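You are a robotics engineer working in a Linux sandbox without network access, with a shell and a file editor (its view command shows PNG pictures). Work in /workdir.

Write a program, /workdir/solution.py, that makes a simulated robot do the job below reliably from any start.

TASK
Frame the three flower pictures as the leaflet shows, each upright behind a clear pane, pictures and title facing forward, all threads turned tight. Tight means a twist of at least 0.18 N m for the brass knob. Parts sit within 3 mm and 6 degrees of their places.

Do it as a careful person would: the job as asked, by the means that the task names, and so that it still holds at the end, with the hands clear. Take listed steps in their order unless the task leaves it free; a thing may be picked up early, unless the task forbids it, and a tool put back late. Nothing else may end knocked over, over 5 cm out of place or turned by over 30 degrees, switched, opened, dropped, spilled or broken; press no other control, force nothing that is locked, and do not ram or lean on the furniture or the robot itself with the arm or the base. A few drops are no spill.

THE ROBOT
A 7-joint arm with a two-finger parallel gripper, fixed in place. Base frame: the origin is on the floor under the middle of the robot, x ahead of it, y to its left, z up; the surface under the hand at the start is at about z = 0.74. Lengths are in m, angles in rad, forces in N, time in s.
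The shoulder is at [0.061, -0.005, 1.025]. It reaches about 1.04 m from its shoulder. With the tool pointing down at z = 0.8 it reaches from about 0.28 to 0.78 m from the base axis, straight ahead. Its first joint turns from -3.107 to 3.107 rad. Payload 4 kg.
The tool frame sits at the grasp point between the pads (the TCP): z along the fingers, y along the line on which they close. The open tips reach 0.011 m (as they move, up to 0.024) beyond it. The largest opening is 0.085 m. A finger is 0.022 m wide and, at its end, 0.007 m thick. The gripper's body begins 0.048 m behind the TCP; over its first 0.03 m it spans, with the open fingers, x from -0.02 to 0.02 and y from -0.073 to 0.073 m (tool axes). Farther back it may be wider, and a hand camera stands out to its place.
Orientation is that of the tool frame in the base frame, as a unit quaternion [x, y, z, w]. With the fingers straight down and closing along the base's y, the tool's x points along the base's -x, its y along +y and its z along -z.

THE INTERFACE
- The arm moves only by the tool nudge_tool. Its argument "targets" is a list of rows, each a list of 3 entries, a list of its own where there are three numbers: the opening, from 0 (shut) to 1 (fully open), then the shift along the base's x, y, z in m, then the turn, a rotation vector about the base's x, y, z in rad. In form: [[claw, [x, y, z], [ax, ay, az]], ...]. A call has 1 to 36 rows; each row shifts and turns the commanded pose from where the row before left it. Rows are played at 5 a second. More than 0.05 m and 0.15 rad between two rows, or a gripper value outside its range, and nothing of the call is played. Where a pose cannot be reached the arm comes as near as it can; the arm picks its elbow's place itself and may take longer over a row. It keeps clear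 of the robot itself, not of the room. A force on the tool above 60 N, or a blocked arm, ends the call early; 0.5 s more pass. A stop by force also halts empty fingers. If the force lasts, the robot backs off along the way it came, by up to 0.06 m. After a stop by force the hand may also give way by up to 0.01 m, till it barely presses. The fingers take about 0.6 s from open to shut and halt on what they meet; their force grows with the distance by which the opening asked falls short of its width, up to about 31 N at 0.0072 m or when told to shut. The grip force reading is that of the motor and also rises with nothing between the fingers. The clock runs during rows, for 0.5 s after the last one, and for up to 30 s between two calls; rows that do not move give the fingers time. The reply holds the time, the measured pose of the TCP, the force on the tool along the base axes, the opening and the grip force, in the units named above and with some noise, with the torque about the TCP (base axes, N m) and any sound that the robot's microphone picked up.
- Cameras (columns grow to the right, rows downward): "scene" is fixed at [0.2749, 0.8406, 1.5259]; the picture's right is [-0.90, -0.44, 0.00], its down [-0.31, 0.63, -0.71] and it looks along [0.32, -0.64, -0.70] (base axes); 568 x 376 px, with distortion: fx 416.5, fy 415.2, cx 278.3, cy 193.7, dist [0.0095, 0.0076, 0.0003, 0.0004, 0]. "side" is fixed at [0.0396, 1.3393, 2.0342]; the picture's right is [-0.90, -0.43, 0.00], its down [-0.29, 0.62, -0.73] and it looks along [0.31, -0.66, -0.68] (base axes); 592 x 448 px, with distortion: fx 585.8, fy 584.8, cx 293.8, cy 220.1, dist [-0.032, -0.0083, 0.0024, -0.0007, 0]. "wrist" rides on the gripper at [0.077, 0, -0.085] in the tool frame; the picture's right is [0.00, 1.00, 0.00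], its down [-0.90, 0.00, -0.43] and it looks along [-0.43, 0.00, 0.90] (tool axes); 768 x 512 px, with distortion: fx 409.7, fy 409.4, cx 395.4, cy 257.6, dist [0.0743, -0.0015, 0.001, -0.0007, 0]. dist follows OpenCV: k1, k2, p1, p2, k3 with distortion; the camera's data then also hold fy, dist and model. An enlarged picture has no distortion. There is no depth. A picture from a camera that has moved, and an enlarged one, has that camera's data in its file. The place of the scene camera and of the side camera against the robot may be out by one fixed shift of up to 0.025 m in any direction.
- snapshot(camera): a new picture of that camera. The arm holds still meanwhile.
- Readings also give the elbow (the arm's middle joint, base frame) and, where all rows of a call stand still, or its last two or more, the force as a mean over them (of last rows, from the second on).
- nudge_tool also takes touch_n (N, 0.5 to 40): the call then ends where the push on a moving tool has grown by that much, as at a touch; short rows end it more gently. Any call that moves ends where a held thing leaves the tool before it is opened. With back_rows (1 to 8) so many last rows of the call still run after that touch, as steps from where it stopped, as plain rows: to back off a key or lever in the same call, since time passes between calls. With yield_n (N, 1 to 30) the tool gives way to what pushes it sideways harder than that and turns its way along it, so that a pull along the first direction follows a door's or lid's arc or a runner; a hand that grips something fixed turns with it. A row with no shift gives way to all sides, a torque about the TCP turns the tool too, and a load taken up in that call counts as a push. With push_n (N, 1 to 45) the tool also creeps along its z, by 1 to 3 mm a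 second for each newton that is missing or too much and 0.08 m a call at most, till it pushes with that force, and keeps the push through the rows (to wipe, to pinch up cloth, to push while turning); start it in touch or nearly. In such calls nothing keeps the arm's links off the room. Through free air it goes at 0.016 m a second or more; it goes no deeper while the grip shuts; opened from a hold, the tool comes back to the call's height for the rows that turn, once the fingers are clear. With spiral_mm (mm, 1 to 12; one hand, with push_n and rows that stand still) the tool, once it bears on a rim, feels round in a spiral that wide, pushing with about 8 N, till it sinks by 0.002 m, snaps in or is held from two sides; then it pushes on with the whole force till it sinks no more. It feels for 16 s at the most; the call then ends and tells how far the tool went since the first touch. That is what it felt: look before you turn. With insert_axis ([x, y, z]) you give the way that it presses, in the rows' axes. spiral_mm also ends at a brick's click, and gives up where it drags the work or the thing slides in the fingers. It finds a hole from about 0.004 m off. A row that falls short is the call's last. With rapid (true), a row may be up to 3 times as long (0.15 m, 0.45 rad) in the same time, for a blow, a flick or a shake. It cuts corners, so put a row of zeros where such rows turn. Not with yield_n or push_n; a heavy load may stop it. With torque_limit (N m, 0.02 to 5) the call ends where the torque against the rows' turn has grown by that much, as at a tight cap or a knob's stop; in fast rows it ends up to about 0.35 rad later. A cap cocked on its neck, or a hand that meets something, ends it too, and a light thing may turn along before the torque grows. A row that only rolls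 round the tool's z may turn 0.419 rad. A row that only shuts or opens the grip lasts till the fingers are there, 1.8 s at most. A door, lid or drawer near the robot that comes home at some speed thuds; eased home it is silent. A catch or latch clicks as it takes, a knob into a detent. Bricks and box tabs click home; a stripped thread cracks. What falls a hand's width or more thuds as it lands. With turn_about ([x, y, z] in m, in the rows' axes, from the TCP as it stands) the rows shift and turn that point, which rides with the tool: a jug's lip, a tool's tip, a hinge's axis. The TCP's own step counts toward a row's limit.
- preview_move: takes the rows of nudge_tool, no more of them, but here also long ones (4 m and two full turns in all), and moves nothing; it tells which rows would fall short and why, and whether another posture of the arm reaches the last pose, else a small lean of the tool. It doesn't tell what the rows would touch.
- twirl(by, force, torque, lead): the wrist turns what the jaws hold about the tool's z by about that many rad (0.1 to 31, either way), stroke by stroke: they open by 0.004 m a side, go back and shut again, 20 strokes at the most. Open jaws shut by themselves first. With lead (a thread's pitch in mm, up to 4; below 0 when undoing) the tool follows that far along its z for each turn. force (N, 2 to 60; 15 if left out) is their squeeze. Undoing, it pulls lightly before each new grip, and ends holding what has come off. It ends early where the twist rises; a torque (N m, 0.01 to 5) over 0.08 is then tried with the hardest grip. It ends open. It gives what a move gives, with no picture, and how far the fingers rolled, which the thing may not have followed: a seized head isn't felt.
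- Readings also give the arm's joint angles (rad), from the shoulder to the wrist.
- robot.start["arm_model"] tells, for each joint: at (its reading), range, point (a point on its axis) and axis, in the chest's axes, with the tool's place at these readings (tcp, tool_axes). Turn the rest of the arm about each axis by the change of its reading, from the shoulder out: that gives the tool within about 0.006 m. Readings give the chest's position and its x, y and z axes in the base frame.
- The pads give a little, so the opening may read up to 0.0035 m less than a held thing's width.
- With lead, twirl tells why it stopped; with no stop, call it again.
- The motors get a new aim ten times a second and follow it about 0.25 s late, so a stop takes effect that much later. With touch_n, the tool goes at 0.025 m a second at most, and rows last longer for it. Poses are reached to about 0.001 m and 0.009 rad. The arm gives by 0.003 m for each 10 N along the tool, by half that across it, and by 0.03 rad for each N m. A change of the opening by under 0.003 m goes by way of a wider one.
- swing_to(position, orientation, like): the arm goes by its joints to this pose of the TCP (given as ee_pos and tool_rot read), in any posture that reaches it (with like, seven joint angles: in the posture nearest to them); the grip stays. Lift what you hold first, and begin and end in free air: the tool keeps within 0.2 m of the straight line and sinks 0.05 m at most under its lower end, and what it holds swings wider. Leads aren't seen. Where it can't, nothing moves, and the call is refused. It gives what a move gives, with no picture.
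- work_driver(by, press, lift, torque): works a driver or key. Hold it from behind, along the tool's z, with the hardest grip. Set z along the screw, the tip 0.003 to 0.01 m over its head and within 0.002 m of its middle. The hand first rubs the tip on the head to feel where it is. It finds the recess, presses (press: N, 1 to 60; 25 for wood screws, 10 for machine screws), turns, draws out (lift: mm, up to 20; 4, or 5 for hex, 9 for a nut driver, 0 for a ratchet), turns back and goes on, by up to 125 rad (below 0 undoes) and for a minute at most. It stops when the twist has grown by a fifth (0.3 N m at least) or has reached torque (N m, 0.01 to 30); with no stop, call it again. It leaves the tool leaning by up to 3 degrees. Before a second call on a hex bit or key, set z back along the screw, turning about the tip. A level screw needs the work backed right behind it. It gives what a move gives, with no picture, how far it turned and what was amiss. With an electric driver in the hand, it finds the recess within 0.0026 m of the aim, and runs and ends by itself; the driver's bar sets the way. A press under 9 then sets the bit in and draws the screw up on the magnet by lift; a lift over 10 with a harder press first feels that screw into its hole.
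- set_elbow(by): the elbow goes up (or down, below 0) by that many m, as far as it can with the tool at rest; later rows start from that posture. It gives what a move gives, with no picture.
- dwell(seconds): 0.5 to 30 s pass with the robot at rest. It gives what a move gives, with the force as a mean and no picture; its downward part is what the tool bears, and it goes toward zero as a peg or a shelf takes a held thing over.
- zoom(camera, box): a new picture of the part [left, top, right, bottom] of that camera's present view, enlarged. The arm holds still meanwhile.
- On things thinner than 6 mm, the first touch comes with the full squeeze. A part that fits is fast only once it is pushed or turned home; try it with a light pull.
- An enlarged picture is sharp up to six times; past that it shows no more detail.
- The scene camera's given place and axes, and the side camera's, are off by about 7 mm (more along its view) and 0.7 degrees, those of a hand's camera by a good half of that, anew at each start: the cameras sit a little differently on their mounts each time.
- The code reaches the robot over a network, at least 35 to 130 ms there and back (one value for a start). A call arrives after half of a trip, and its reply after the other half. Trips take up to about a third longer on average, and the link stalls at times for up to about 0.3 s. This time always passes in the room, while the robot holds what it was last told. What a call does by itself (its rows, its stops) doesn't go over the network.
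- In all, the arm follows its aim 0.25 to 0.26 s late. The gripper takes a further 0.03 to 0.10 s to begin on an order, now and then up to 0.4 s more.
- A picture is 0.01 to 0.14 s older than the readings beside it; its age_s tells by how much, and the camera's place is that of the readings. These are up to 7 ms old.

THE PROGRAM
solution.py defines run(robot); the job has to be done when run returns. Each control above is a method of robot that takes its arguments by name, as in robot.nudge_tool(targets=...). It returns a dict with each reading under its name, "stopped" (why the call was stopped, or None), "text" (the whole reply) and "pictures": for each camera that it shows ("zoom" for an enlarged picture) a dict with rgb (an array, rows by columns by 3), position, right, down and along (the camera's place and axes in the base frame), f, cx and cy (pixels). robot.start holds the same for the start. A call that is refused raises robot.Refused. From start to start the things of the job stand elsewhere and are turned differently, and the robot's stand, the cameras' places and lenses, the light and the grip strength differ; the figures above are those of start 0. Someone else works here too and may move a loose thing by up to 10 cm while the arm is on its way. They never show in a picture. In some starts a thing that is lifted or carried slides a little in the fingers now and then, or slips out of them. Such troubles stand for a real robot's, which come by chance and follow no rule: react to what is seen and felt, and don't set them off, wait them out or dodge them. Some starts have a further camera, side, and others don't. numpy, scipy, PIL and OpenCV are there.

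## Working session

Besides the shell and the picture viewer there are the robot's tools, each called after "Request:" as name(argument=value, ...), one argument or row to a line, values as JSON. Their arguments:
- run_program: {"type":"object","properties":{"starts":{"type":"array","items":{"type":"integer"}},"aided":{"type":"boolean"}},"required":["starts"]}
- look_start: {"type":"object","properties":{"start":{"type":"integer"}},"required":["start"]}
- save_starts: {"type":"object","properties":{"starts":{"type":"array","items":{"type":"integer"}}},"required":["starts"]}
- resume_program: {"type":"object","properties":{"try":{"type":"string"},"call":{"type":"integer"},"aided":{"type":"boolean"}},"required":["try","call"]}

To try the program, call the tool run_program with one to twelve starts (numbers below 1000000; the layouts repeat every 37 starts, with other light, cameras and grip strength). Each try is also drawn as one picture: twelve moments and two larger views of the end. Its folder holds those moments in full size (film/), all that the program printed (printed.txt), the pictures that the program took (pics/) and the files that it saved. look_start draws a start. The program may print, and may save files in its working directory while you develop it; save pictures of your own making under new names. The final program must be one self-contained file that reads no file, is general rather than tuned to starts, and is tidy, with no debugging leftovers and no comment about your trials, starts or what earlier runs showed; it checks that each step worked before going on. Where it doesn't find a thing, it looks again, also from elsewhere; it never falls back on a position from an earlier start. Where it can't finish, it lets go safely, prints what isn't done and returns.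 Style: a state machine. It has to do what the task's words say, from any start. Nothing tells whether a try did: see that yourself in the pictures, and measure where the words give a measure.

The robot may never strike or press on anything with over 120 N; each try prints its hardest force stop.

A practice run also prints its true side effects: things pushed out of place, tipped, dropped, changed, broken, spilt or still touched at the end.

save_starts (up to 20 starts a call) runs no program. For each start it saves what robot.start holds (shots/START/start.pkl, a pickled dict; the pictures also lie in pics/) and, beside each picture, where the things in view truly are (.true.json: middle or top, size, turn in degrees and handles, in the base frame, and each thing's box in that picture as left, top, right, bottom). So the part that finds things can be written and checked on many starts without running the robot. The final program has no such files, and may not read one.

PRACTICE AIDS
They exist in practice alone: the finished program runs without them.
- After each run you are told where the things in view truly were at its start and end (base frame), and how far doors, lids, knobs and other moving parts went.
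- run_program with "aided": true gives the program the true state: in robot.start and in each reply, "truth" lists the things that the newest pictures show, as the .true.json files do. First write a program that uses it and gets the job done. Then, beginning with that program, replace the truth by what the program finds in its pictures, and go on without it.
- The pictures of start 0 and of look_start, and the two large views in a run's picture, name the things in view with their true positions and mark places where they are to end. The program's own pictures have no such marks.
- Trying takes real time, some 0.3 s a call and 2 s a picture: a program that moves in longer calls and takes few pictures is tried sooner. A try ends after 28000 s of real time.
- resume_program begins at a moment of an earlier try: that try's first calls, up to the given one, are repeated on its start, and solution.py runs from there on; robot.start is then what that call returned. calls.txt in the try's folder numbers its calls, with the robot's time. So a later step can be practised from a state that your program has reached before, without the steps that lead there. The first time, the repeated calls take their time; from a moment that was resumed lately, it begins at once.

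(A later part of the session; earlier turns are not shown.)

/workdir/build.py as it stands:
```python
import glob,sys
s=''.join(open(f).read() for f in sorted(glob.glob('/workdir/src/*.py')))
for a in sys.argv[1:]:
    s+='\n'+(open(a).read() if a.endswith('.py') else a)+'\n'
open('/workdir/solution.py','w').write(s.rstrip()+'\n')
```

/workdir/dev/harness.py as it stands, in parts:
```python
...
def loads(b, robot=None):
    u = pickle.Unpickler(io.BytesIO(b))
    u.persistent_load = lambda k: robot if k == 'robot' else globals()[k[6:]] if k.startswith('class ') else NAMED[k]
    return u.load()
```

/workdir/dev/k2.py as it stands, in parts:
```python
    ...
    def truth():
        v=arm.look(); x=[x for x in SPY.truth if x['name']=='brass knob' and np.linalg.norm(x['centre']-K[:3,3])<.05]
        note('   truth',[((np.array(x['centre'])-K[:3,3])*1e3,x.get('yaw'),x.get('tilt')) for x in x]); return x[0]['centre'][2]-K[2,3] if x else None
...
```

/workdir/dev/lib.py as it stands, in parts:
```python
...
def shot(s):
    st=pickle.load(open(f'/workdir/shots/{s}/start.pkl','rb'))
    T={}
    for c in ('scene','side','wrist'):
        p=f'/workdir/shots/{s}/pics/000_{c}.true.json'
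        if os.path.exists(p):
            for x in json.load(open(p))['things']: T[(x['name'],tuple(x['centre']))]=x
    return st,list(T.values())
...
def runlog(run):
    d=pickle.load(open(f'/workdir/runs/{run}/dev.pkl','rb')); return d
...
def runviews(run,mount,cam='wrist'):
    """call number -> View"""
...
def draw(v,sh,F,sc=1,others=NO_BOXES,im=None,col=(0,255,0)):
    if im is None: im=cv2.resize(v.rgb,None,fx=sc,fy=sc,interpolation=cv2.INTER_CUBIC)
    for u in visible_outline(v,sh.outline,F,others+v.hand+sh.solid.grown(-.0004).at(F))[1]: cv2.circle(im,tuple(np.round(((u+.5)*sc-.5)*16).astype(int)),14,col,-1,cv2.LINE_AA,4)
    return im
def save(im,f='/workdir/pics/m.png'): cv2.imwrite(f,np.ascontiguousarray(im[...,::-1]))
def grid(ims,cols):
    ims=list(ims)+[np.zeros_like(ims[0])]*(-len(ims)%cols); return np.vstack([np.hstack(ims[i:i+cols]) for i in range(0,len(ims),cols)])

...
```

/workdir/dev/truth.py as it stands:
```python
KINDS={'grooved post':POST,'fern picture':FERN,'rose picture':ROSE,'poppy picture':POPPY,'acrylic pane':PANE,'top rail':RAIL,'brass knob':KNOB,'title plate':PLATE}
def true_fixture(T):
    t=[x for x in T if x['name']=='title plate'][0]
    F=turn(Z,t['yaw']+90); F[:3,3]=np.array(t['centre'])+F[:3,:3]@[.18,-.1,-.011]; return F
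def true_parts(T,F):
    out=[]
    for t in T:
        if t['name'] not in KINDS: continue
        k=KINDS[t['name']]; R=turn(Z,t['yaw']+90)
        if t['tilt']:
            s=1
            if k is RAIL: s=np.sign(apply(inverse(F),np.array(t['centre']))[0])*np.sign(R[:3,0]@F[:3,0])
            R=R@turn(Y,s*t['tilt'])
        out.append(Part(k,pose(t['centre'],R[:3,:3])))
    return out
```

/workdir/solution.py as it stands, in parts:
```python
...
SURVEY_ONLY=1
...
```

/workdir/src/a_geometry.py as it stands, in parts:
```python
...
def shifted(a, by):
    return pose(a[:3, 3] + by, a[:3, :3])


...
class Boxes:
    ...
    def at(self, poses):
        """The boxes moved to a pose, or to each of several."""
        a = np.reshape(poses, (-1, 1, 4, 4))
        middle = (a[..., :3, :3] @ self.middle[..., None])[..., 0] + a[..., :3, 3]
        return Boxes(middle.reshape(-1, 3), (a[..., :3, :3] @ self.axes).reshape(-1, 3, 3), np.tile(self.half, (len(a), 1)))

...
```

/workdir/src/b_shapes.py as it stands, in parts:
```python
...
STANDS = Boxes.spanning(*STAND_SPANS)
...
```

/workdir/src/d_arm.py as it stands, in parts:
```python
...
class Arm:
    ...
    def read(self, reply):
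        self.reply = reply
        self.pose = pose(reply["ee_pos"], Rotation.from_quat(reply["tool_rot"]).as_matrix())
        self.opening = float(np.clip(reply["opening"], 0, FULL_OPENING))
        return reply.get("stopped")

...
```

Request:
run_program(
  starts=[2,4,5,12,15,17,18,19],
  aided=true,
)

```text
start 2: the program ran to its end; ended at 137 s after 39 calls; force stops 0; side effects: none; picture: runs/013_start2/film.png
truly, at the start (base frame, m): grooved post middle [0.412, 0.07, 0.766], turned -90.0 degrees; grooved post middle [0.412, 0.015, 0.766], turned -90.0 degrees; grooved post middle [0.412, -0.04, 0.766], turned -90.0 degrees; grooved post middle [0.412, -0.095, 0.766], turned -90.0 degrees; fern picture middle [0.495, 0.615, 0.808], turned -90.0 degrees; acrylic pane middle [0.525, -0.015, 0.808], turned -90.0 degrees; rose picture middle [0.385, 0.545, 0.808], turned -90.0 degrees; acrylic pane middle [0.58, -0.015, 0.808], turned -90.0 degrees; poppy picture middle [0.605, 0.535, 0.808], turned -90.0 degrees; acrylic pane middle [0.635, -0.015, 0.808], turned -90.0 degrees; top rail middle [0.43, 0.279, 0.759], turned 86.0 degrees; title plate middle [0.385, 0.375, 0.763], turned -90.0 degrees; brass knob middle [0.308, 0.398, 0.755], turned -136.0 degrees; brass knob middle [0.646, 0.086, 0.767], turned 128.0 degrees; framing board middle [0.505, 0.275, 0.753], turned -90.0 degrees; frame foot middle [0.557, 0.275, 0.831], turned -90.0 degrees
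truly, at the end (base frame, m): grooved post middle [0.412, 0.07, 0.766], turned -90.0 degrees; grooved post middle [0.412, 0.015, 0.766], turned -90.0 degrees; grooved post middle [0.412, -0.04, 0.766], turned -90.0 degrees; grooved post middle [0.412, -0.095, 0.766], turned -90.0 degrees; fern picture middle [0.495, 0.615, 0.808], turned -90.0 degrees; acrylic pane middle [0.525, -0.015, 0.808], turned -90.0 degrees; rose picture middle [0.385, 0.545, 0.808], turned -90.0 degrees; acrylic pane middle [0.58, -0.015, 0.808], turned -90.0 degrees; poppy picture middle [0.605, 0.535, 0.808], turned -90.0 degrees; acrylic pane middle [0.635, -0.015, 0.808], turned -90.0 degrees; top rail middle [0.43, 0.279, 0.759], turned 86.0 degrees; title plate middle [0.385, 0.375, 0.763], turned -90.0 degrees; brass knob middle [0.308, 0.398, 0.755], turned -136.0 degrees; brass knob middle [0.646, 0.086, 0.767], turned 128.0 degrees; framing leaflet middle [0.812, 0.239, 0.873], turned -89.0 degrees; frame foot middle [0.557, 0.275, 0.831], turned -90.0 degrees
 0.644 0.895 0.194 [ 0.154 -0.036 -0.005]
#1 t0 == survey real 21
#17 t33 survey 0.858 [-2.199  0.264  5.286 -7.347  4.06  -9.59 ] [ 4.646  0.573 -0.073]
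#17 t33 == search real 74
#17 t33 standing title plate [0.79]
#17 t33 standing pane [0.79, 0.72, 0.8, 0.58, 0.88, 0.55]
#17 t33 fronts [(0.02, 'popp'), (0.059, 'fern'), (0.062, 'fern'), (0.184, 'popp'), (0.195, 'popp'), (0.232, 'rose'), (0.236, 'rose')]
#17 t33 found top rail 0.690 [-0.135  0.004  0.007]
#17 t33 found post 0.810 [-0.153 -0.261  0.014]
#17 t33 found post 0.780 [-0.153 -0.205  0.014]
#17 t33 found post 0.600 [-0.152 -0.308  0.011]
#17 t33 found knob 0.770 [ 0.081 -0.189  0.015]
#17 t33 not found: post, fern picture, rose picture, pane, knob gain 152.956
#21 t62 == search real 146
#21 t62 standing pane [0.79, 0.71, 0.66, 0.57, 0.53]
#21 t62 fronts [(0.057, 'fern'), (0.064, 'fern'), (0.07, 'fern'), (0.074, 'fern'), (0.173, 'popp'), (0.175, 'popp'), (0.204, 'rose')]
#21 t62 not found: post, fern picture, rose picture, pane, knob gain 99.855
#25 t85 == search real 189
#25 t85 standing pane [0.81, 0.54, 0.66, 0.57, 0.53]
#25 t85 fronts [(0.02, 'rose'), (0.057, 'fern'), (0.064, 'fern'), (0.07, 'fern'), (0.074, 'fern'), (0.169, 'rose'), (0.173, 'popp')]
#25 t85 not found: post, fern picture, pane, knob gain 41.276
#29 t108 == search real 224
#29 t108 standing pane [0.54, 0.56, 0.55, 0.46]
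#29 t108 fronts [(0.057, 'fern'), (0.064, 'fern'), (0.07, 'fern'), (0.074, 'fern'), (0.173, 'popp'), (0.175, 'popp'), (0.204, 'rose')]
#29 t108 found post 0.860 [-0.152 -0.369  0.014]
#29 t108 found knob 0.760 [-0.257  0.123  0.003]
#29 t108 not found: fern picture, pane gain 4.699
#33 t126 == search real 251
#33 t126 standing pane [0.54, 0.59, 0.56, 0.47]
#33 t126 fronts [(0.057, 'fern'), (0.064, 'fern'), (0.07, 'fern'), (0.074, 'fern'), (0.173, 'popp'), (0.175, 'popp'), (0.204, 'rose')]
#33 t126 not found: fern picture, pane gain 4.526
#36 t134 == search real 263
#36 t134 standing pane [0.54, 0.55, 0.6, 0.49]
#36 t134 fronts [(0.057, 'fern'), (0.06, 'fern'), (0.06, 'fern'), (0.064, 'fern'), (0.07, 'fern'), (0.074, 'fern'), (0.172, 'popp')]
#36 t134 not found: fern picture, pane gain 2.729
#39 t137 == search real 268
#39 t137 standing pane [0.54, 0.6, 0.61, 0.54]
#39 t137 fronts [(0.057, 'fern'), (0.06, 'fern'), (0.061, 'fern'), (0.063, 'fern'), (0.069, 'fern'), (0.074, 'fern'), (0.169, 'popp')]
#39 t137 not found: fern picture, pane gain 2.863
#39 t137 == give_up real 269
Stopped: not found: fern picture, pane

start 4: the program ran to its end; ended at 75 s after 27 calls; force stops 0; side effects: none; picture: runs/013_start4/film.png
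truly, at the start (base frame, m): grooved post middle [0.462, 0.12, 0.766], turned -90.0 degrees; grooved post middle [0.462, 0.065, 0.766], turned -90.0 degrees; grooved post middle [0.462, 0.01, 0.766], turned -90.0 degrees; grooved post middle [0.462, -0.045, 0.766], turned -90.0 degrees; fern picture middle [0.545, 0.665, 0.808], turned -90.0 degrees; acrylic pane middle [0.575, 0.035, 0.808], turned -90.0 degrees; rose picture middle [0.435, 0.595, 0.808], turned -90.0 degrees; acrylic pane middle [0.63, 0.035, 0.808], turned -90.0 degrees; poppy picture middle [0.655, 0.585, 0.808], turned -90.0 degrees; acrylic pane middle [0.685, 0.035, 0.808], turned -90.0 degrees; top rail middle [0.493, 0.468, 0.759], turned -94.0 degrees; title plate middle [0.435, 0.425, 0.763], turned -90.0 degrees; brass knob middle [0.508, 0.198, 0.767], turned -135.0 degrees; brass knob middle [0.707, 0.303, 0.767], turned -150.0 degrees
truly, at the end (base frame, m): grooved post middle [0.462, 0.12, 0.766], turned -90.0 degrees; grooved post middle [0.462, 0.065, 0.766], turned -90.0 degrees; grooved post middle [0.462, 0.01, 0.766], turned -90.0 degrees; grooved post middle [0.462, -0.045, 0.766], turned -90.0 degrees; fern picture middle [0.545, 0.665, 0.808], turned -90.0 degrees; acrylic pane middle [0.575, 0.035, 0.808], turned -90.0 degrees; rose picture middle [0.435, 0.595, 0.808], turned -90.0 degrees; acrylic pane middle [0.63, 0.035, 0.808], turned -90.0 degrees; poppy picture middle [0.655, 0.585, 0.808], turned -90.0 degrees; acrylic pane middle [0.685, 0.035, 0.808], turned -90.0 degrees; top rail middle [0.493, 0.468, 0.759], turned -94.0 degrees; title plate middle [0.435, 0.425, 0.763], turned -90.0 degrees; brass knob middle [0.508, 0.198, 0.767], turned -135.0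 degrees; brass knob middle [0.707, 0.303, 0.767], turned -150.0 degrees; framing board middle [0.555, 0.325, 0.753], turned -90.0 degrees; frame foot middle [0.607, 0.325, 0.831], turned -90.0 degrees
#0 t0 == locate real 0
#1 t0 locate 0.445 0.740 0.169 [ 0.19   0.048 -0.005]
#1 t0 == survey real 24
#2 t0 PREVIEW would fall short: row 9, 10, 11, 12, 13, 14, 15, 16, 17, 18, 19, 20, 21, 22, 23, 24 (row 9: joint 6, 7 at its end (1 is at the shoulder); short by 0.006 m and 0.14 rad; another posture of the arm reac
#9 t20 PREVIEW would fall short: row 17, 18 (row 17: joint 1 at its end (1 is at the shoulder); short by 0.01 m and 0.07 rad; another posture of the arm reaches the last pose)
#10 t20 PREVIEW would fall short: row 23, 24, 25, 26, 27, 28, 29, 30, 31, 32, 33, 34, 35 (row 23: joint 1, 6, 7 at its end (1 is at the shoulder); short by 0.003 m and 0.105 rad; another posture of the arm reaches th
#21 t35 survey 0.838 [ 1.843  1.521  0.511 -0.654  7.772 -1.085] [ 4.568  0.609 -0.063]
#21 t35 == search real 86
#21 t35 standing title plate [0.75]
#21 t35 standing pane [0.9, 0.89, 0.9, 0.78, 0.67, 0.79]
#21 t35 fronts [(0.02, 'popp'), (0.059, 'fern'), (0.06, 'fern'), (0.201, 'popp'), (0.207, 'popp'), (0.231, 'rose'), (0.237, 'rose')]
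#21 t35 found top rail 0.780 [-0.122  0.143  0.007]
#21 t35 found post 0.810 [-0.153 -0.26   0.014]
#21 t35 found post 0.610 [-0.153 -0.312  0.014]
#21 t35 found knob 0.810 [ 0.092 -0.022  0.015]
#21 t35 found knob 0.680 [-0.107 -0.127  0.015]
#21 t35 not found: post, fern picture, rose picture, pane gain 117.385
#24 t61 == search real 149
#24 t61 standing pane [0.65, 0.65, 0.78, 0.67, 0.79]
#24 t61 fronts [(0.015, 'rose'), (0.037, 'fern'), (0.059, 'fern'), (0.06, 'fern'), (0.08, 'fern'), (0.173, 'rose'), (0.201, 'popp')]
#24 t61 not found: post gain 48.176
#27 t74 == search real 179
#27 t74 fronts []
#27 t74 found post 0.830 [-0.153 -0.205  0.014]
#27 t74 found post 0.700 [-0.153 -0.37   0.014]
#27 t74 board err [0.1 -0.3 -1.1 | 0 0 0]
#27 t74    ERR post [-0.3  2.9 -1.1]

start 5: the program ran to its end; ended at 120 s after 36 calls; force stops 0; side effects: none; picture: runs/013_start5/film.png
truly, at the start (base frame, m): grooved post middle [0.562, 0.02, 0.766], turned -90.0 degrees; grooved post middle [0.562, -0.035, 0.766], turned -90.0 degrees; grooved post middle [0.562, -0.09, 0.766], turned -90.0 degrees; grooved post middle [0.562, -0.145, 0.766], turned -90.0 degrees; fern picture middle [0.645, 0.565, 0.808], turned -90.0 degrees; acrylic pane middle [0.675, -0.065, 0.808], turned -90.0 degrees; rose picture middle [0.535, 0.495, 0.808], turned -90.0 degrees; acrylic pane middle [0.73, -0.065, 0.808], turned -90.0 degrees; poppy picture middle [0.755, 0.485, 0.808], turned -90.0 degrees; acrylic pane middle [0.785, -0.065, 0.808], turned -90.0 degrees; top rail middle [0.61, 0.225, 0.759], turned -90.0 degrees; title plate middle [0.535, 0.325, 0.763], turned -90.0 degrees; brass knob middle [0.7, 0.008, 0.767], turned 128.0 degrees; brass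 knob middle [0.517, 0.236, 0.767], turned -112.0 degrees; framing board middle [0.655, 0.225, 0.753], turned -90.0 degrees; frame foot middle [0.707, 0.225, 0.831], turned -90.0 degrees
truly, at the end (base frame, m): grooved post middle [0.562, 0.02, 0.766], turned -90.0 degrees; grooved post middle [0.562, -0.035, 0.766], turned -90.0 degrees; grooved post middle [0.562, -0.09, 0.766], turned -90.0 degrees; grooved post middle [0.562, -0.145, 0.766], turned -90.0 degrees; fern picture middle [0.645, 0.565, 0.808], turned -90.0 degrees; acrylic pane middle [0.675, -0.065, 0.808], turned -90.0 degrees; rose picture middle [0.535, 0.495, 0.808], turned -90.0 degrees; acrylic pane middle [0.73, -0.065, 0.808], turned -90.0 degrees; poppy picture middle [0.755, 0.485, 0.808], turned -90.0 degrees; acrylic pane middle [0.785, -0.065, 0.808], turned -90.0 degrees; top rail middle [0.61, 0.225, 0.759], turned -90.0 degrees; title plate middle [0.535, 0.325, 0.763], turned -90.0 degrees; brass knob middle [0.7, 0.008, 0.767], turned 128.0 degrees; brass knob middle [0.517, 0.236, 0.767], turned -112.0 degrees; framing board middle [0.655, 0.225, 0.753], turned -90.0 degrees; frame foot middle [0.707, 0.225, 0.831], turned -90.0 degrees
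1 0.200 [ 0.16   0.    -0.005]
#2 t0 == survey real 67
#17 t39 survey 0.854 [-2.707 -4.505  3.27  -0.473 -3.732  1.136] [ 4.794  0.484 -0.104]
#17 t39 == search real 119
#17 t39 standing title plate [0.59]
#17 t39 standing pane [0.81, 0.71, 0.77, 0.61, 0.65, 0.76]
#17 t39 fronts [(0.061, 'fern'), (0.063, 'fern'), (0.094, 'popp'), (0.172, 'fern'), (0.188, 'fern'), (0.199, 'popp'), (0.208, 'popp')]
#17 t39 found top rail 0.720 [-0.105 -0.     0.007]
#17 t39 found post 0.760 [-0.153 -0.205  0.014]
#17 t39 found post 0.750 [-0.153 -0.26   0.014]
#17 t39 found knob 0.720 [-0.198  0.011  0.015]
#17 t39 found knob 0.680 [-0.015 -0.217  0.015]
#17 t39 not found: post, fern picture, rose picture, poppy picture, pane gain 152.208
#20 t69 == search real 186
#20 t69 standing pane [0.81, 0.71, 0.65, 0.51, 0.23, 0.51]
#20 t69 fronts [(0.103, 'popp'), (0.121, 'fern'), (0.136, 'fern'), (0.239, 'popp'), (0.253, 'rose'), (0.32, 'rose')]
#20 t69 not found: post, fern picture, rose picture, poppy picture, pane gain 117.504
#24 t88 == search real 220
#24 t88 standing pane [0.62, 0.53, 0.56, 0.51, 0.23, 0.51]
#24 t88 fronts [(0.027, 'rose'), (0.103, 'popp'), (0.167, 'fern'), (0.172, 'rose'), (0.179, 'fern'), (0.21, 'fern'), (0.23, 'popp')]
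#24 t88 not found: post, fern picture, poppy picture, pane gain 30.993
#27 t102 == search real 243
#27 t102 standing pane [0.53, 0.56, 0.51, 0.23, 0.51]
#27 t102 fronts [(0.103, 'popp'), (0.167, 'fern'), (0.179, 'fern'), (0.23, 'popp'), (0.313, 'rose'), (0.387, 'rose')]
#27 t102 found post 0.780 [-0.153 -0.37   0.014]
#27 t102 found post 0.740 [-0.153 -0.315  0.014]
#27 t102 not found: fern picture, poppy picture, pane gain 10.372
#30 t114 == search real 262
#30 t114 standing pane [0.67, 0.58, 0.51, 0.23, 0.51]
#30 t114 fronts [(0.044, 'fern'), (0.073, 'fern'), (0.103, 'popp'), (0.167, 'fern'), (0.179, 'fern'), (0.23, 'popp'), (0.274, 'popp')]
#30 t114 not found: poppy picture, pane gain 2.980
#33 t117 == search real 267
#33 t117 standing pane [0.63, 0.51, 0.23, 0.51]
#33 t117 fronts [(0.103, 'popp'), (0.167, 'fern'), (0.179, 'fern'), (0.23, 'popp'), (0.313, 'rose'), (0.387, 'rose')]
#33 t117 not found: poppy picture, pane gain 0.739
#36 t120 == search real 271
#36 t120 standing pane [0.7, 0.51, 0.23, 0.51]
#36 t120 fronts [(0.103, 'popp'), (0.166, 'fern'), (0.179, 'fern'), (0.229, 'popp'), (0.313, 'rose'), (0.387, 'rose')]
#36 t120 not found: poppy picture, pane gain 0.186
#36 t120 == give_up real 272
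Stopped: not found: poppy picture, pane

start 12: the program ran to its end; ended at 125 s after 38 calls; force stops 0; side effects: none; picture: runs/013_start12/film.png
truly, at the start (base frame, m): grooved post middle [0.512, 0.02, 0.766], turned -90.0 degrees; grooved post middle [0.512, -0.035, 0.766], turned -90.0 degrees; grooved post middle [0.512, -0.09, 0.766], turned -90.0 degrees; grooved post middle [0.512, -0.145, 0.766], turned -90.0 degrees; fern picture middle [0.595, 0.565, 0.808], turned -90.0 degrees; acrylic pane middle [0.625, -0.065, 0.808], turned -90.0 degrees; rose picture middle [0.485, 0.495, 0.808], turned -90.0 degrees; acrylic pane middle [0.68, -0.065, 0.808], turned -90.0 degrees; poppy picture middle [0.705, 0.485, 0.808], turned -90.0 degrees; acrylic pane middle [0.735, -0.065, 0.808], turned -90.0 degrees; top rail middle [0.769, 0.455, 0.759], turned 93.0 degrees; title plate middle [0.485, 0.325, 0.763], turned -90.0 degrees; brass knob middle [0.425, 0.535, 0.755], turned -45.0 degrees; brass knob middle [0.414, -0.148, 0.755], turned 176.0 degrees; framing board middle [0.605, 0.225, 0.753], turned -90.0 degrees; frame foot middle [0.657, 0.225, 0.831], turned -90.0 degrees
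truly, at the end (base frame, m): grooved post middle [0.512, 0.02, 0.766], turned -90.0 degrees; grooved post middle [0.512, -0.035, 0.766], turned -90.0 degrees; grooved post middle [0.512, -0.09, 0.766], turned -90.0 degrees; grooved post middle [0.512, -0.145, 0.766], turned -90.0 degrees; fern picture middle [0.595, 0.565, 0.808], turned -90.0 degrees; acrylic pane middle [0.625, -0.065, 0.808], turned -90.0 degrees; rose picture middle [0.485, 0.495, 0.808], turned -90.0 degrees; acrylic pane middle [0.68, -0.065, 0.808], turned -90.0 degrees; poppy picture middle [0.705, 0.485, 0.808], turned -90.0 degrees; acrylic pane middle [0.735, -0.065, 0.808], turned -90.0 degrees; top rail middle [0.769, 0.455, 0.759], turned 93.0 degrees; title plate middle [0.485, 0.325, 0.763], turned -90.0 degrees; brass knob middle [0.425, 0.535, 0.755], turned -45.0 degrees; brass knob middle [0.414, -0.148, 0.755], turned 176.0 degrees
#0 t0 == locate real 0
#1 t0 locate 0.536 0.849 0.179 [ 0.202  0.036 -0.005]
#1 t0 == survey real 23
#17 t34 survey 0.813 [-0.924  3.838  0.235 -5.382  2.62   3.201] [ 4.793  0.51  -0.103]
#17 t34 == search real 80
#17 t34 standing title plate [0.81]
#17 t34 standing pane [0.73, 0.56, 0.76, 0.75, 0.76, 0.62]
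#17 t34 fronts [(0.018, 'popp'), (0.06, 'fern'), (0.066, 'fern'), (0.179, 'popp'), (0.201, 'popp'), (0.229, 'rose'), (0.238, 'rose')]
#17 t34 found top rail 0.750 [0.104 0.23  0.007]
#17 t34 found post 0.830 [-0.153 -0.205  0.014]
#17 t34 found post 0.760 [-0.153 -0.26   0.014]
#17 t34 found post 0.620 [-0.152 -0.305  0.014]
#17 t34 not found: post, fern picture, rose picture, pane, knob gain 137.876
#20 t63 == search real 146
#20 t63 standing pane [0.73, 0.5, 0.58, 0.55, 0.53]
#20 t63 fronts [(0.06, 'fern'), (0.063, 'fern'), (0.175, 'popp'), (0.176, 'rose'), (0.179, 'rose'), (0.205, 'popp')]
#20 t63 found post 0.850 [-0.152 -0.369  0.014]
#20 t63 not found: fern picture, rose picture, pane, knob gain 61.979
#24 t84 == search real 183
#24 t84 standing pane [0.51, 0.61, 0.58, 0.55, 0.53]
#24 t84 fronts [(0.019, 'fern'), (0.045, 'fern'), (0.06, 'fern'), (0.063, 'fern'), (0.175, 'popp'), (0.176, 'rose'), (0.179, 'rose')]
#24 t84 found knob 0.580 [-0.24   0.309  0.003]
#24 t84 not found: rose picture, pane, knob gain 31.724
#28 t100 == search real 209
#28 t100 standing pane [0.51, 0.52, 0.55, 0.57]
#28 t100 fronts [(0.063, 'fern'), (0.068, 'fern'), (0.074, 'fern'), (0.078, 'fern'), (0.166, 'popp'), (0.218, 'popp'), (0.222, 'popp')]
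#28 t100 found knob 0.660 [-0.251 -0.374  0.003]
#28 t100 not found: rose picture, pane gain 10.069
#31 t109 == search real 224
#31 t109 standing pane [0.51, 0.55, 0.57, 0.56]
#31 t109 fronts [(0.057, 'fern'), (0.063, 'fern'), (0.063, 'fern'), (0.068, 'fern'), (0.074, 'fern'), (0.078, 'fern'), (0.166, 'popp')]
#31 t109 not found: rose picture, pane gain 4.234
#34 t112 == search real 232
#34 t112 standing pane [0.51, 0.53, 0.49, 0.54]
#34 t112 fronts []
#34 t112 not found: rose picture, pane gain 19.157
#38 t125 == search real 245
#38 t125 standing pane [0.5, 0.53, 0.49, 0.54]
#38 t125 fronts []
#38 t125 not found: rose picture, pane gain 5.894
#38 t125 == give_up real 247
Stopped: not found: rose picture, pane

start 15: the program ran to its end; ended at 113 s after 36 calls; force stops 0; side effects: none; picture: runs/013_start15/film.png
truly, at the start (base frame, m): grooved post middle [0.512, 0.02, 0.766], turned -90.0 degrees; grooved post middle [0.512, -0.035, 0.766], turned -90.0 degrees; grooved post middle [0.512, -0.09, 0.766], turned -90.0 degrees; grooved post middle [0.512, -0.145, 0.766], turned -90.0 degrees; fern picture middle [0.595, 0.565, 0.808], turned -90.0 degrees; acrylic pane middle [0.625, -0.065, 0.808], turned -90.0 degrees; rose picture middle [0.485, 0.495, 0.808], turned -90.0 degrees; acrylic pane middle [0.68, -0.065, 0.808], turned -90.0 degrees; poppy picture middle [0.705, 0.485, 0.808], turned -90.0 degrees; acrylic pane middle [0.735, -0.065, 0.808], turned -90.0 degrees; top rail middle [0.428, 0.27, 0.757], turned -85.0 degrees; title plate middle [0.485, 0.325, 0.763], turned -90.0 degrees; brass knob middle [0.748, 0.036, 0.767], turned 112.0 degrees; brass knob middle [0.468, 0.067, 0.767], turned 140.0 degrees;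 framing board middle [0.605, 0.225, 0.753], turned -90.0 degrees; frame foot middle [0.657, 0.225, 0.831], turned -90.0 degrees
truly, at the end (base frame, m): grooved post middle [0.512, 0.02, 0.766], turned -90.0 degrees; grooved post middle [0.512, -0.035, 0.766], turned -90.0 degrees; grooved post middle [0.512, -0.09, 0.766], turned -90.0 degrees; grooved post middle [0.512, -0.145, 0.766], turned -90.0 degrees; fern picture middle [0.595, 0.565, 0.808], turned -90.0 degrees; acrylic pane middle [0.625, -0.065, 0.808], turned -90.0 degrees; rose picture middle [0.485, 0.495, 0.808], turned -90.0 degrees; acrylic pane middle [0.68, -0.065, 0.808], turned -90.0 degrees; poppy picture middle [0.705, 0.485, 0.808], turned -90.0 degrees; acrylic pane middle [0.735, -0.065, 0.808], turned -90.0 degrees; top rail middle [0.428, 0.27, 0.757], turned -85.0 degrees; title plate middle [0.485, 0.325, 0.763], turned -90.0 degrees; brass knob middle [0.748, 0.036, 0.767], turned 112.0 degrees; brass knob middle [0.468, 0.067, 0.767], turned 140.0 degrees; frame foot middle [0.657, 0.225, 0.831], turned -90.0 degrees; framing board middle [0.605, 0.225, 0.753], turned -90.0 degrees
#0 t0 == locate real 0
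#1 t0 locate 0.585 0.857 0.227 [ 0.202  0.072 -0.005]
#1 t0 == survey real 23
#16 t30 survey 0.838 [-2.804 -1.535 -0.705 -1.59  -0.777  6.13 ] [ 4.884  0.591 -0.105]
#16 t30 == search real 70
#16 t30 standing title plate [0.64]
#16 t30 standing pane [0.83, 0.85, 0.81, 0.62, 0.88, 0.63]
#16 t30 fronts [(0.019, 'popp'), (0.06, 'fern'), (0.06, 'fern'), (0.202, 'popp'), (0.203, 'popp'), (0.236, 'rose'), (0.24, 'rose')]
#16 t30 found top rail 0.730 [-0.237  0.045  0.004]
#16 t30 found post 0.810 [-0.154 -0.316  0.014]
#16 t30 found post 0.620 [-0.154 -0.262  0.011]
#16 t30 found knob 0.780 [ 0.083 -0.189  0.015]
#16 t30 found knob 0.780 [-0.198 -0.158  0.015]
#16 t30 not found: post, fern picture, rose picture, pane gain 164.002
#19 t57 == search real 142
#19 t57 standing pane [0.78, 0.84, 0.56, 0.34, 0.48]
#19 t57 fronts [(0.056, 'fern'), (0.061, 'fern'), (0.179, 'popp'), (0.192, 'rose'), (0.192, 'rose'), (0.206, 'popp')]
#19 t57 found post 0.650 [-0.154 -0.205  0.014]
#19 t57 not found: post, fern picture, rose picture, pane gain 106.599
#23 t77 == search real 181
#23 t77 standing pane [0.5, 0.7, 0.56, 0.34, 0.48]
#23 t77 fronts [(0.044, 'fern'), (0.056, 'fern'), (0.061, 'fern'), (0.097, 'fern'), (0.179, 'popp'), (0.192, 'rose'), (0.192, 'rose')]
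#23 t77 not found: post, rose picture, pane gain 35.934
#27 t94 == search real 208
#27 t94 standing pane [0.5, 0.68, 0.55, 0.37]
#27 t94 fronts [(0.055, 'fern'), (0.061, 'fern'), (0.067, 'fern'), (0.074, 'fern'), (0.174, 'popp'), (0.177, 'popp'), (0.197, 'rose')]
#27 t94 found post 0.750 [-0.152 -0.37   0.014]
#27 t94 not found: rose picture, pane gain 7.159
#30 t103 == search real 235
#30 t103 standing pane [0.5, 0.71, 0.59, 0.48]
#30 t103 fronts [(0.055, 'fern'), (0.061, 'fern'), (0.067, 'fern'), (0.074, 'fern'), (0.174, 'popp'), (0.177, 'popp'), (0.197, 'rose')]
#30 t103 not found: rose picture, pane gain 2.595
#33 t107 == search real 243
#33 t107 standing pane [0.5, 0.71, 0.59, 0.48]
#33 t107 fronts [(0.055, 'fern'), (0.061, 'fern'), (0.067, 'fern'), (0.074, 'fern'), (0.174, 'popp'), (0.178, 'popp'), (0.197, 'rose')]
#33 t107 not found: rose picture, pane gain 2.341
#36 t113 == search real 253
#36 t113 standing pane [0.52, 0.66, 0.48, 0.42]
#36 t113 fronts [(0.055, 'fern'), (0.06, 'fern'), (0.06, 'fern'), (0.061, 'fern'), (0.173, 'popp'), (0.177, 'popp'), (0.189, 'rose')]
#36 t113 not found: rose picture, pane gain 1.188
#36 t113 == give_up real 256
Stopped: not found: rose picture, pane

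start 17: the program ran to its end; ended at 133 s after 38 calls; force stops 0; side effects: none; picture: runs/013_start17/film.png
truly, at the start (base frame, m): grooved post middle [0.412, 0.07, 0.766], turned -90.0 degrees; grooved post middle [0.412, 0.015, 0.766], turned -90.0 degrees; grooved post middle [0.412, -0.04, 0.766], turned -90.0 degrees; grooved post middle [0.412, -0.095, 0.766], turned -90.0 degrees; fern picture middle [0.495, 0.615, 0.808], turned -90.0 degrees; acrylic pane middle [0.525, -0.015, 0.808], turned -90.0 degrees; rose picture middle [0.385, 0.545, 0.808], turned -90.0 degrees; acrylic pane middle [0.58, -0.015, 0.808], turned -90.0 degrees; poppy picture middle [0.605, 0.535, 0.808], turned -90.0 degrees; acrylic pane middle [0.635, -0.015, 0.808], turned -90.0 degrees; top rail middle [0.46, 0.275, 0.759], turned -90.0 degrees; title plate middle [0.385, 0.375, 0.763], turned -90.0 degrees; brass knob middle [0.358, 0.168, 0.767], turned -87.0 degrees; brass knob middle [0.315, 0.052, 0.755], turned 122.0 degrees
truly, at the end (base frame, m): grooved post middle [0.412, 0.07, 0.766], turned -90.0 degrees; grooved post middle [0.412, 0.015, 0.766], turned -90.0 degrees; grooved post middle [0.412, -0.04, 0.766], turned -90.0 degrees; grooved post middle [0.412, -0.095, 0.766], turned -90.0 degrees; fern picture middle [0.495, 0.615, 0.808], turned -90.0 degrees; acrylic pane middle [0.525, -0.015, 0.808], turned -90.0 degrees; rose picture middle [0.385, 0.545, 0.808], turned -90.0 degrees; acrylic pane middle [0.58, -0.015, 0.808], turned -90.0 degrees; poppy picture middle [0.605, 0.535, 0.808], turned -90.0 degrees; acrylic pane middle [0.635, -0.015, 0.808], turned -90.0 degrees; top rail middle [0.46, 0.275, 0.759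], turned -90.0 degrees; title plate middle [0.385, 0.375, 0.763], turned -90.0 degrees; brass knob middle [0.358, 0.168, 0.767], turned -87.0 degrees; brass knob middle [0.315, 0.052, 0.755], turned 122.0 degrees; frame foot middle [0.557, 0.275, 0.831], turned -90.0 degrees; framing board middle [0.505, 0.275, 0.753], turned -90.0 degrees
#0 t0 == locate real 0
#1 t0 locate 0.501 0.939 0.186 [ 0.166  0.066 -0.005]
#1 t0 == survey real 23
#17 t34 survey 0.853 [-0.21   3.392  8.257  3.834 -0.407 -7.026] [ 4.801  0.626 -0.057]
#17 t34 == search real 76
#17 t34 standing title plate [0.83]
#17 t34 standing pane [0.7, 0.89, 0.89, 0.62, 0.89, 0.78]
#17 t34 fronts [(0.031, 'popp'), (0.056, 'fern'), (0.057, 'fern'), (0.194, 'popp'), (0.194, 'popp'), (0.218, 'rose'), (0.22, 'rose')]
#17 t34 found top rail 0.770 [-0.106  0.     0.007]
#17 t34 found post 0.770 [-0.153 -0.26   0.014]
#17 t34 found post 0.630 [-0.151 -0.304  0.014]
#17 t34 found knob 0.900 [-0.251 -0.223  0.003]
#17 t34 not found: post, fern picture, rose picture, pane, knob gain 163.163
#21 t62 == search real 146
#21 t62 standing pane [0.7, 0.79, 0.33, 0.49, 0.49]
#21 t62 fronts []
#21 t62 found post 0.840 [-0.153 -0.205  0.014]
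#21 t62 found knob 0.900 [-0.207 -0.107  0.015]
#21 t62 not found: post, fern picture, rose picture, pane gain 108.672
#25 t87 == search real 194
#25 t87 standing pane [0.73, 0.54, 0.33, 0.49, 0.49]
#25 t87 fronts [(0.008, 'rose'), (0.161, 'rose'), (0.29, 'fern'), (0.325, 'fern'), (0.346, 'popp'), (0.424, 'popp')]
#25 t87 not found: post, fern picture, pane gain 85.371
#28 t99 == search real 219
#28 t99 standing pane [0.56, 0.31, 0.29, 0.29]
#28 t99 fronts []
#28 t99 found post 0.840 [-0.153 -0.37   0.014]
#28 t99 not found: fern picture, pane gain 18.750
#31 t112 == search real 248
#31 t112 standing pane [0.57, 0.31, 0.29, 0.29]
#31 t112 fronts [(0.042, 'fern'), (0.074, 'fern'), (0.276, 'popp'), (0.333, 'popp'), (0.4, 'rose'), (0.404, 'rose')]
#31 t112 not found: pane gain 6.974
#35 t126 == search real 264
#35 t126 standing pane [0.39, 0.28, 0.32]
#35 t126 fronts []
#35 t126 not found: pane gain 4.366
#38 t133 == search real 272
#38 t133 standing pane [0.43, 0.33, 0.33]
#38 t133 fronts []
#38 t133 not found: pane gain 2.581
#38 t133 == give_up real 275
Stopped: not found: pane

start 18: the program ran to its end; ended at 139 s after 34 calls; force stops 0; side effects: none; picture: runs/013_start18/film.png
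truly, at the start (base frame, m): grooved post middle [0.412, 0.02, 0.766], turned -90.0 degrees; grooved post middle [0.412, -0.035, 0.766], turned -90.0 degrees; grooved post middle [0.412, -0.09, 0.766], turned -90.0 degrees; grooved post middle [0.412, -0.145, 0.766], turned -90.0 degrees; fern picture middle [0.495, 0.565, 0.808], turned -90.0 degrees; acrylic pane middle [0.525, -0.065, 0.808], turned -90.0 degrees; rose picture middle [0.385, 0.495, 0.808], turned -90.0 degrees; acrylic pane middle [0.58, -0.065, 0.808], turned -90.0 degrees; poppy picture middle [0.605, 0.485, 0.808], turned -90.0 degrees; acrylic pane middle [0.635, -0.065, 0.808], turned -90.0 degrees; top rail middle [0.443, 0.38, 0.759], turned -94.0 degrees; title plate middle [0.385, 0.325, 0.763], turned -90.0 degrees; brass knob middle [0.441, 0.177, 0.767], turned -48.0 degrees; brass knob middle [0.652, 0.009, 0.767], turned 30.0 degrees
truly, at the end (base frame, m): grooved post middle [0.412, 0.02, 0.766], turned -90.0 degrees; grooved post middle [0.412, -0.035, 0.766], turned -90.0 degrees; grooved post middle [0.412, -0.09, 0.766], turned -90.0 degrees; grooved post middle [0.412, -0.145, 0.766], turned -90.0 degrees; fern picture middle [0.495, 0.565, 0.808], turned -90.0 degrees; acrylic pane middle [0.525, -0.065, 0.808], turned -90.0 degrees; rose picture middle [0.385, 0.495, 0.808], turned -90.0 degrees; acrylic pane middle [0.58, -0.065, 0.808], turned -90.0 degrees; poppy picture middle [0.605, 0.485, 0.808], turned -90.0 degrees; acrylic pane middle [0.635, -0.065, 0.808], turned -90.0 degrees; top rail middle [0.443, 0.38, 0.759], turned -94.0 degrees; title plate middle [0.385, 0.325, 0.763], turned -90.0 degrees; brass knob middle [0.441, 0.177, 0.767], turned -48.0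 degrees; brass knob middle [0.652, 0.009, 0.767], turned 30.0 degrees; frame foot middle [0.557, 0.225, 0.831], turned -90.0 degrees; framing board middle [0.505, 0.225, 0.753], turned -90.0 degrees
#0 t0 == locate real 0
#1 t0 locate 0.600 0.816 0.190 [ 0.148  0.    -0.005]
#1 t0 == survey real 22
#16 t30 survey 0.865 [ 4.062 -0.872 -1.811  2.374  1.817  6.057] [ 4.733  0.59  -0.073]
#16 t30 == search real 73
#16 t30 standing title plate [0.75]
#16 t30 standing pane [0.85, 0.92, 0.77, 0.81, 0.76, 0.89]
#16 t30 fronts [(0.017, 'popp'), (0.063, 'fern'), (0.063, 'fern'), (0.206, 'popp'), (0.21, 'popp'), (0.257, 'rose'), (0.261, 'rose')]
#16 t30 found top rail 0.550 [-0.258 -0.267  0.005]
#16 t30 found post 0.850 [-0.153 -0.205  0.014]
#16 t30 found knob 0.890 [-0.124 -0.048  0.015]
#16 t30 found knob 0.730 [ 0.087 -0.215  0.015]
#16 t30 not found: post, fern picture, rose picture, pane gain 105.121
#19 t60 == search real 158
#19 t60 standing pane [0.71, 0.84, 0.81, 0.76, 0.89]
#19 t60 fronts [(0.021, 'fern'), (0.021, 'rose'), (0.052, 'fern'), (0.063, 'fern'), (0.063, 'fern'), (0.165, 'rose'), (0.206, 'popp')]
#19 t60 not found: post gain 50.297
#22 t79 == search real 202
#22 t79 fronts []
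#22 t79 found post 0.830 [-0.153 -0.315  0.014]
#22 t79 found post 0.580 [-0.152 -0.368  0.014]
#22 t79 not found: post gain 21.894
#25 t94 == search real 242
#25 t94 fronts []
#25 t94 not found: post gain 15.362
#28 t108 == search real 268
#28 t108 fronts []
#28 t108 not found: post gain 10.123
#31 t126 == search real 292
#31 t126 fronts []
#31 t126 not found: post gain 6.384
#34 t139 == search real 312
#34 t139 fronts []
#34 t139 not found: post gain 5.891
#34 t139 == give_up real 324
Stopped: not found: post

start 19: the program ran to its end; ended at 93 s after 29 calls; force stops 0; side effects: none; picture: runs/013_start19/film.png
truly, at the start (base frame, m): grooved post middle [0.412, 0.12, 0.766], turned -90.0 degrees; grooved post middle [0.412, 0.065, 0.766], turned -90.0 degrees; grooved post middle [0.412, 0.01, 0.766], turned -90.0 degrees; grooved post middle [0.412, -0.045, 0.766], turned -90.0 degrees; fern picture middle [0.495, 0.665, 0.808], turned -90.0 degrees; acrylic pane middle [0.525, 0.035, 0.808], turned -90.0 degrees; rose picture middle [0.385, 0.595, 0.808], turned -90.0 degrees; acrylic pane middle [0.58, 0.035, 0.808], turned -90.0 degrees; poppy picture middle [0.605, 0.585, 0.808], turned -90.0 degrees; acrylic pane middle [0.635, 0.035, 0.808], turned -90.0 degrees; top rail middle [0.316, 0.468, 0.747], turned -89.0 degrees; title plate middle [0.385, 0.425, 0.763], turned -90.0 degrees; brass knob middle [0.653, 0.257, 0.767], turned -30.0 degrees; brass knob middle [0.408, 0.199, 0.767], turned -53.0 degrees; framing board middle [0.505, 0.325, 0.753], turned -90.0 degrees
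truly, at the end (base frame, m): grooved post middle [0.412, 0.12, 0.766], turned -90.0 degrees; grooved post middle [0.412, 0.065, 0.766], turned -90.0 degrees; grooved post middle [0.412, 0.01, 0.766], turned -90.0 degrees; grooved post middle [0.412, -0.045, 0.766], turned -90.0 degrees; fern picture middle [0.495, 0.665, 0.808], turned -90.0 degrees; acrylic pane middle [0.525, 0.035, 0.808], turned -90.0 degrees; rose picture middle [0.385, 0.595, 0.808], turned -90.0 degrees; acrylic pane middle [0.58, 0.035, 0.808], turned -90.0 degrees; poppy picture middle [0.605, 0.585, 0.808], turned -90.0 degrees; acrylic pane middle [0.635, 0.035, 0.808], turned -90.0 degrees; top rail middle [0.316, 0.468, 0.747], turned -89.0 degrees; title plate middle [0.385, 0.425, 0.763], turned -90.0 degrees; brass knob middle [0.653, 0.257, 0.767], turned -30.0 degrees; brass knob middle [0.408, 0.199, 0.767], turned -53.0 degrees; framing leaflet middle [0.83, 0.306, 0.873], turned -89.0 degrees; frame foot middle [0.557, 0.325, 0.831], turned -90.0 degrees
#0 t0 == locate real 0
#1 t0 locate 0.601 0.866 0.215 [ 0.172 -0.024 -0.005]
#1 t0 == survey real 24
#17 t34 survey 0.863 [ 1.943 -1.829  1.943  2.812  0.557 -2.341] [ 4.922  0.425 -0.078]
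#17 t34 == search real 80
#17 t34 standing title plate [0.82]
#17 t34 standing pane [0.86, 0.91, 0.86, 0.75, 0.92, 0.59]
#17 t34 fronts [(0.023, 'popp'), (0.061, 'fern'), (0.066, 'fern'), (0.189, 'popp'), (0.205, 'popp'), (0.244, 'rose'), (0.25, 'rose')]
#17 t34 found post 0.810 [-0.153 -0.206  0.014]
#17 t34 found post 0.800 [-0.153 -0.261  0.014]
#17 t34 found knob 0.880 [-0.157 -0.126  0.015]
#17 t34 found knob 0.840 [ 0.088 -0.068  0.015]
#17 t34 not found: post, fern picture, rose picture, pane, top rail gain 160.676
#20 t60 == search real 147
#20 t60 standing pane [0.86, 0.91, 0.53, 0.51, 0.53]
#20 t60 fronts []
#20 t60 found post 0.820 [-0.153 -0.316  0.014]
#20 t60 found post 0.740 [-0.152 -0.375  0.011]
#20 t60 not found: fern picture, rose picture, pane, top rail gain 118.241
#23 t77 == search real 192
#23 t77 standing pane [0.85, 0.57, 0.53, 0.51, 0.53]
#23 t77 fronts [(0.034, 'rose'), (0.041, 'fern'), (0.072, 'fern'), (0.181, 'rose'), (0.188, 'fern'), (0.219, 'fern'), (0.257, 'popp')]
#23 t77 found top rail 0.860 [-0.249  0.143 -0.005]
#23 t77 not found: pane gain 28.941
#26 t85 == search real 211
#26 t85 standing pane [0.61, 0.55, 0.53]
#26 t85 fronts [(0.065, 'fern'), (0.074, 'fern'), (0.076, 'fern'), (0.081, 'fern'), (0.165, 'popp'), (0.182, 'popp'), (0.221, 'popp')]
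#26 t85 not found: pane gain 1.764
#29 t93 == search real 222
#29 t93 standing pane [0.58]
#29 t93 fronts [(0.059, 'fern'), (0.061, 'fern'), (0.093, 'fern'), (0.098, 'fern'), (0.178, 'popp'), (0.187, 'rose'), (0.197, 'rose')]
#29 t93 board err [-0.2 0.4 -0.9 | 0 0 1]
#29 t93    ERR post [ 0.8 -4.3 -3.9]
```

```bash
cd /workdir
cat >> dev/lib.py <<'E'

def endstate(run):
    s=runlog(run)['saved']; return loads(s[max(s)][1])
def survey_set(run):
    S=endstate(run); V=runviews(run,S['arm'].mount); T=shot(int(run.split('start')[1]))[1]; r=S['room']
    return S,r,list(V.values()),true_parts(T,r.board)
LOUD=0
E
cat > t5.py <<'E'
exec(open('/workdir/dev/lib.py').read())
ims=[]
for run,ns in (('013_start17',(5,7,8)),('013_start5',(5,6,9))):
    S,r,vs,tp=survey_set(run)
    for n in ns:
        v=vs[n]; im=v.rgb.copy()
        for p in tp:
            if p.kind.stands: draw(v,p.kind,shifted(p.pose,(r.board[2,3]-.752)*Z),im=im,others=STANDS.at(r.board))
        ims.append(im)
save(cv2.resize(grid(ims,3),None,fx=.85,fy=.85,interpolation=cv2.INTER_AREA))
E
python t5.py
```

```text
(no output)
```

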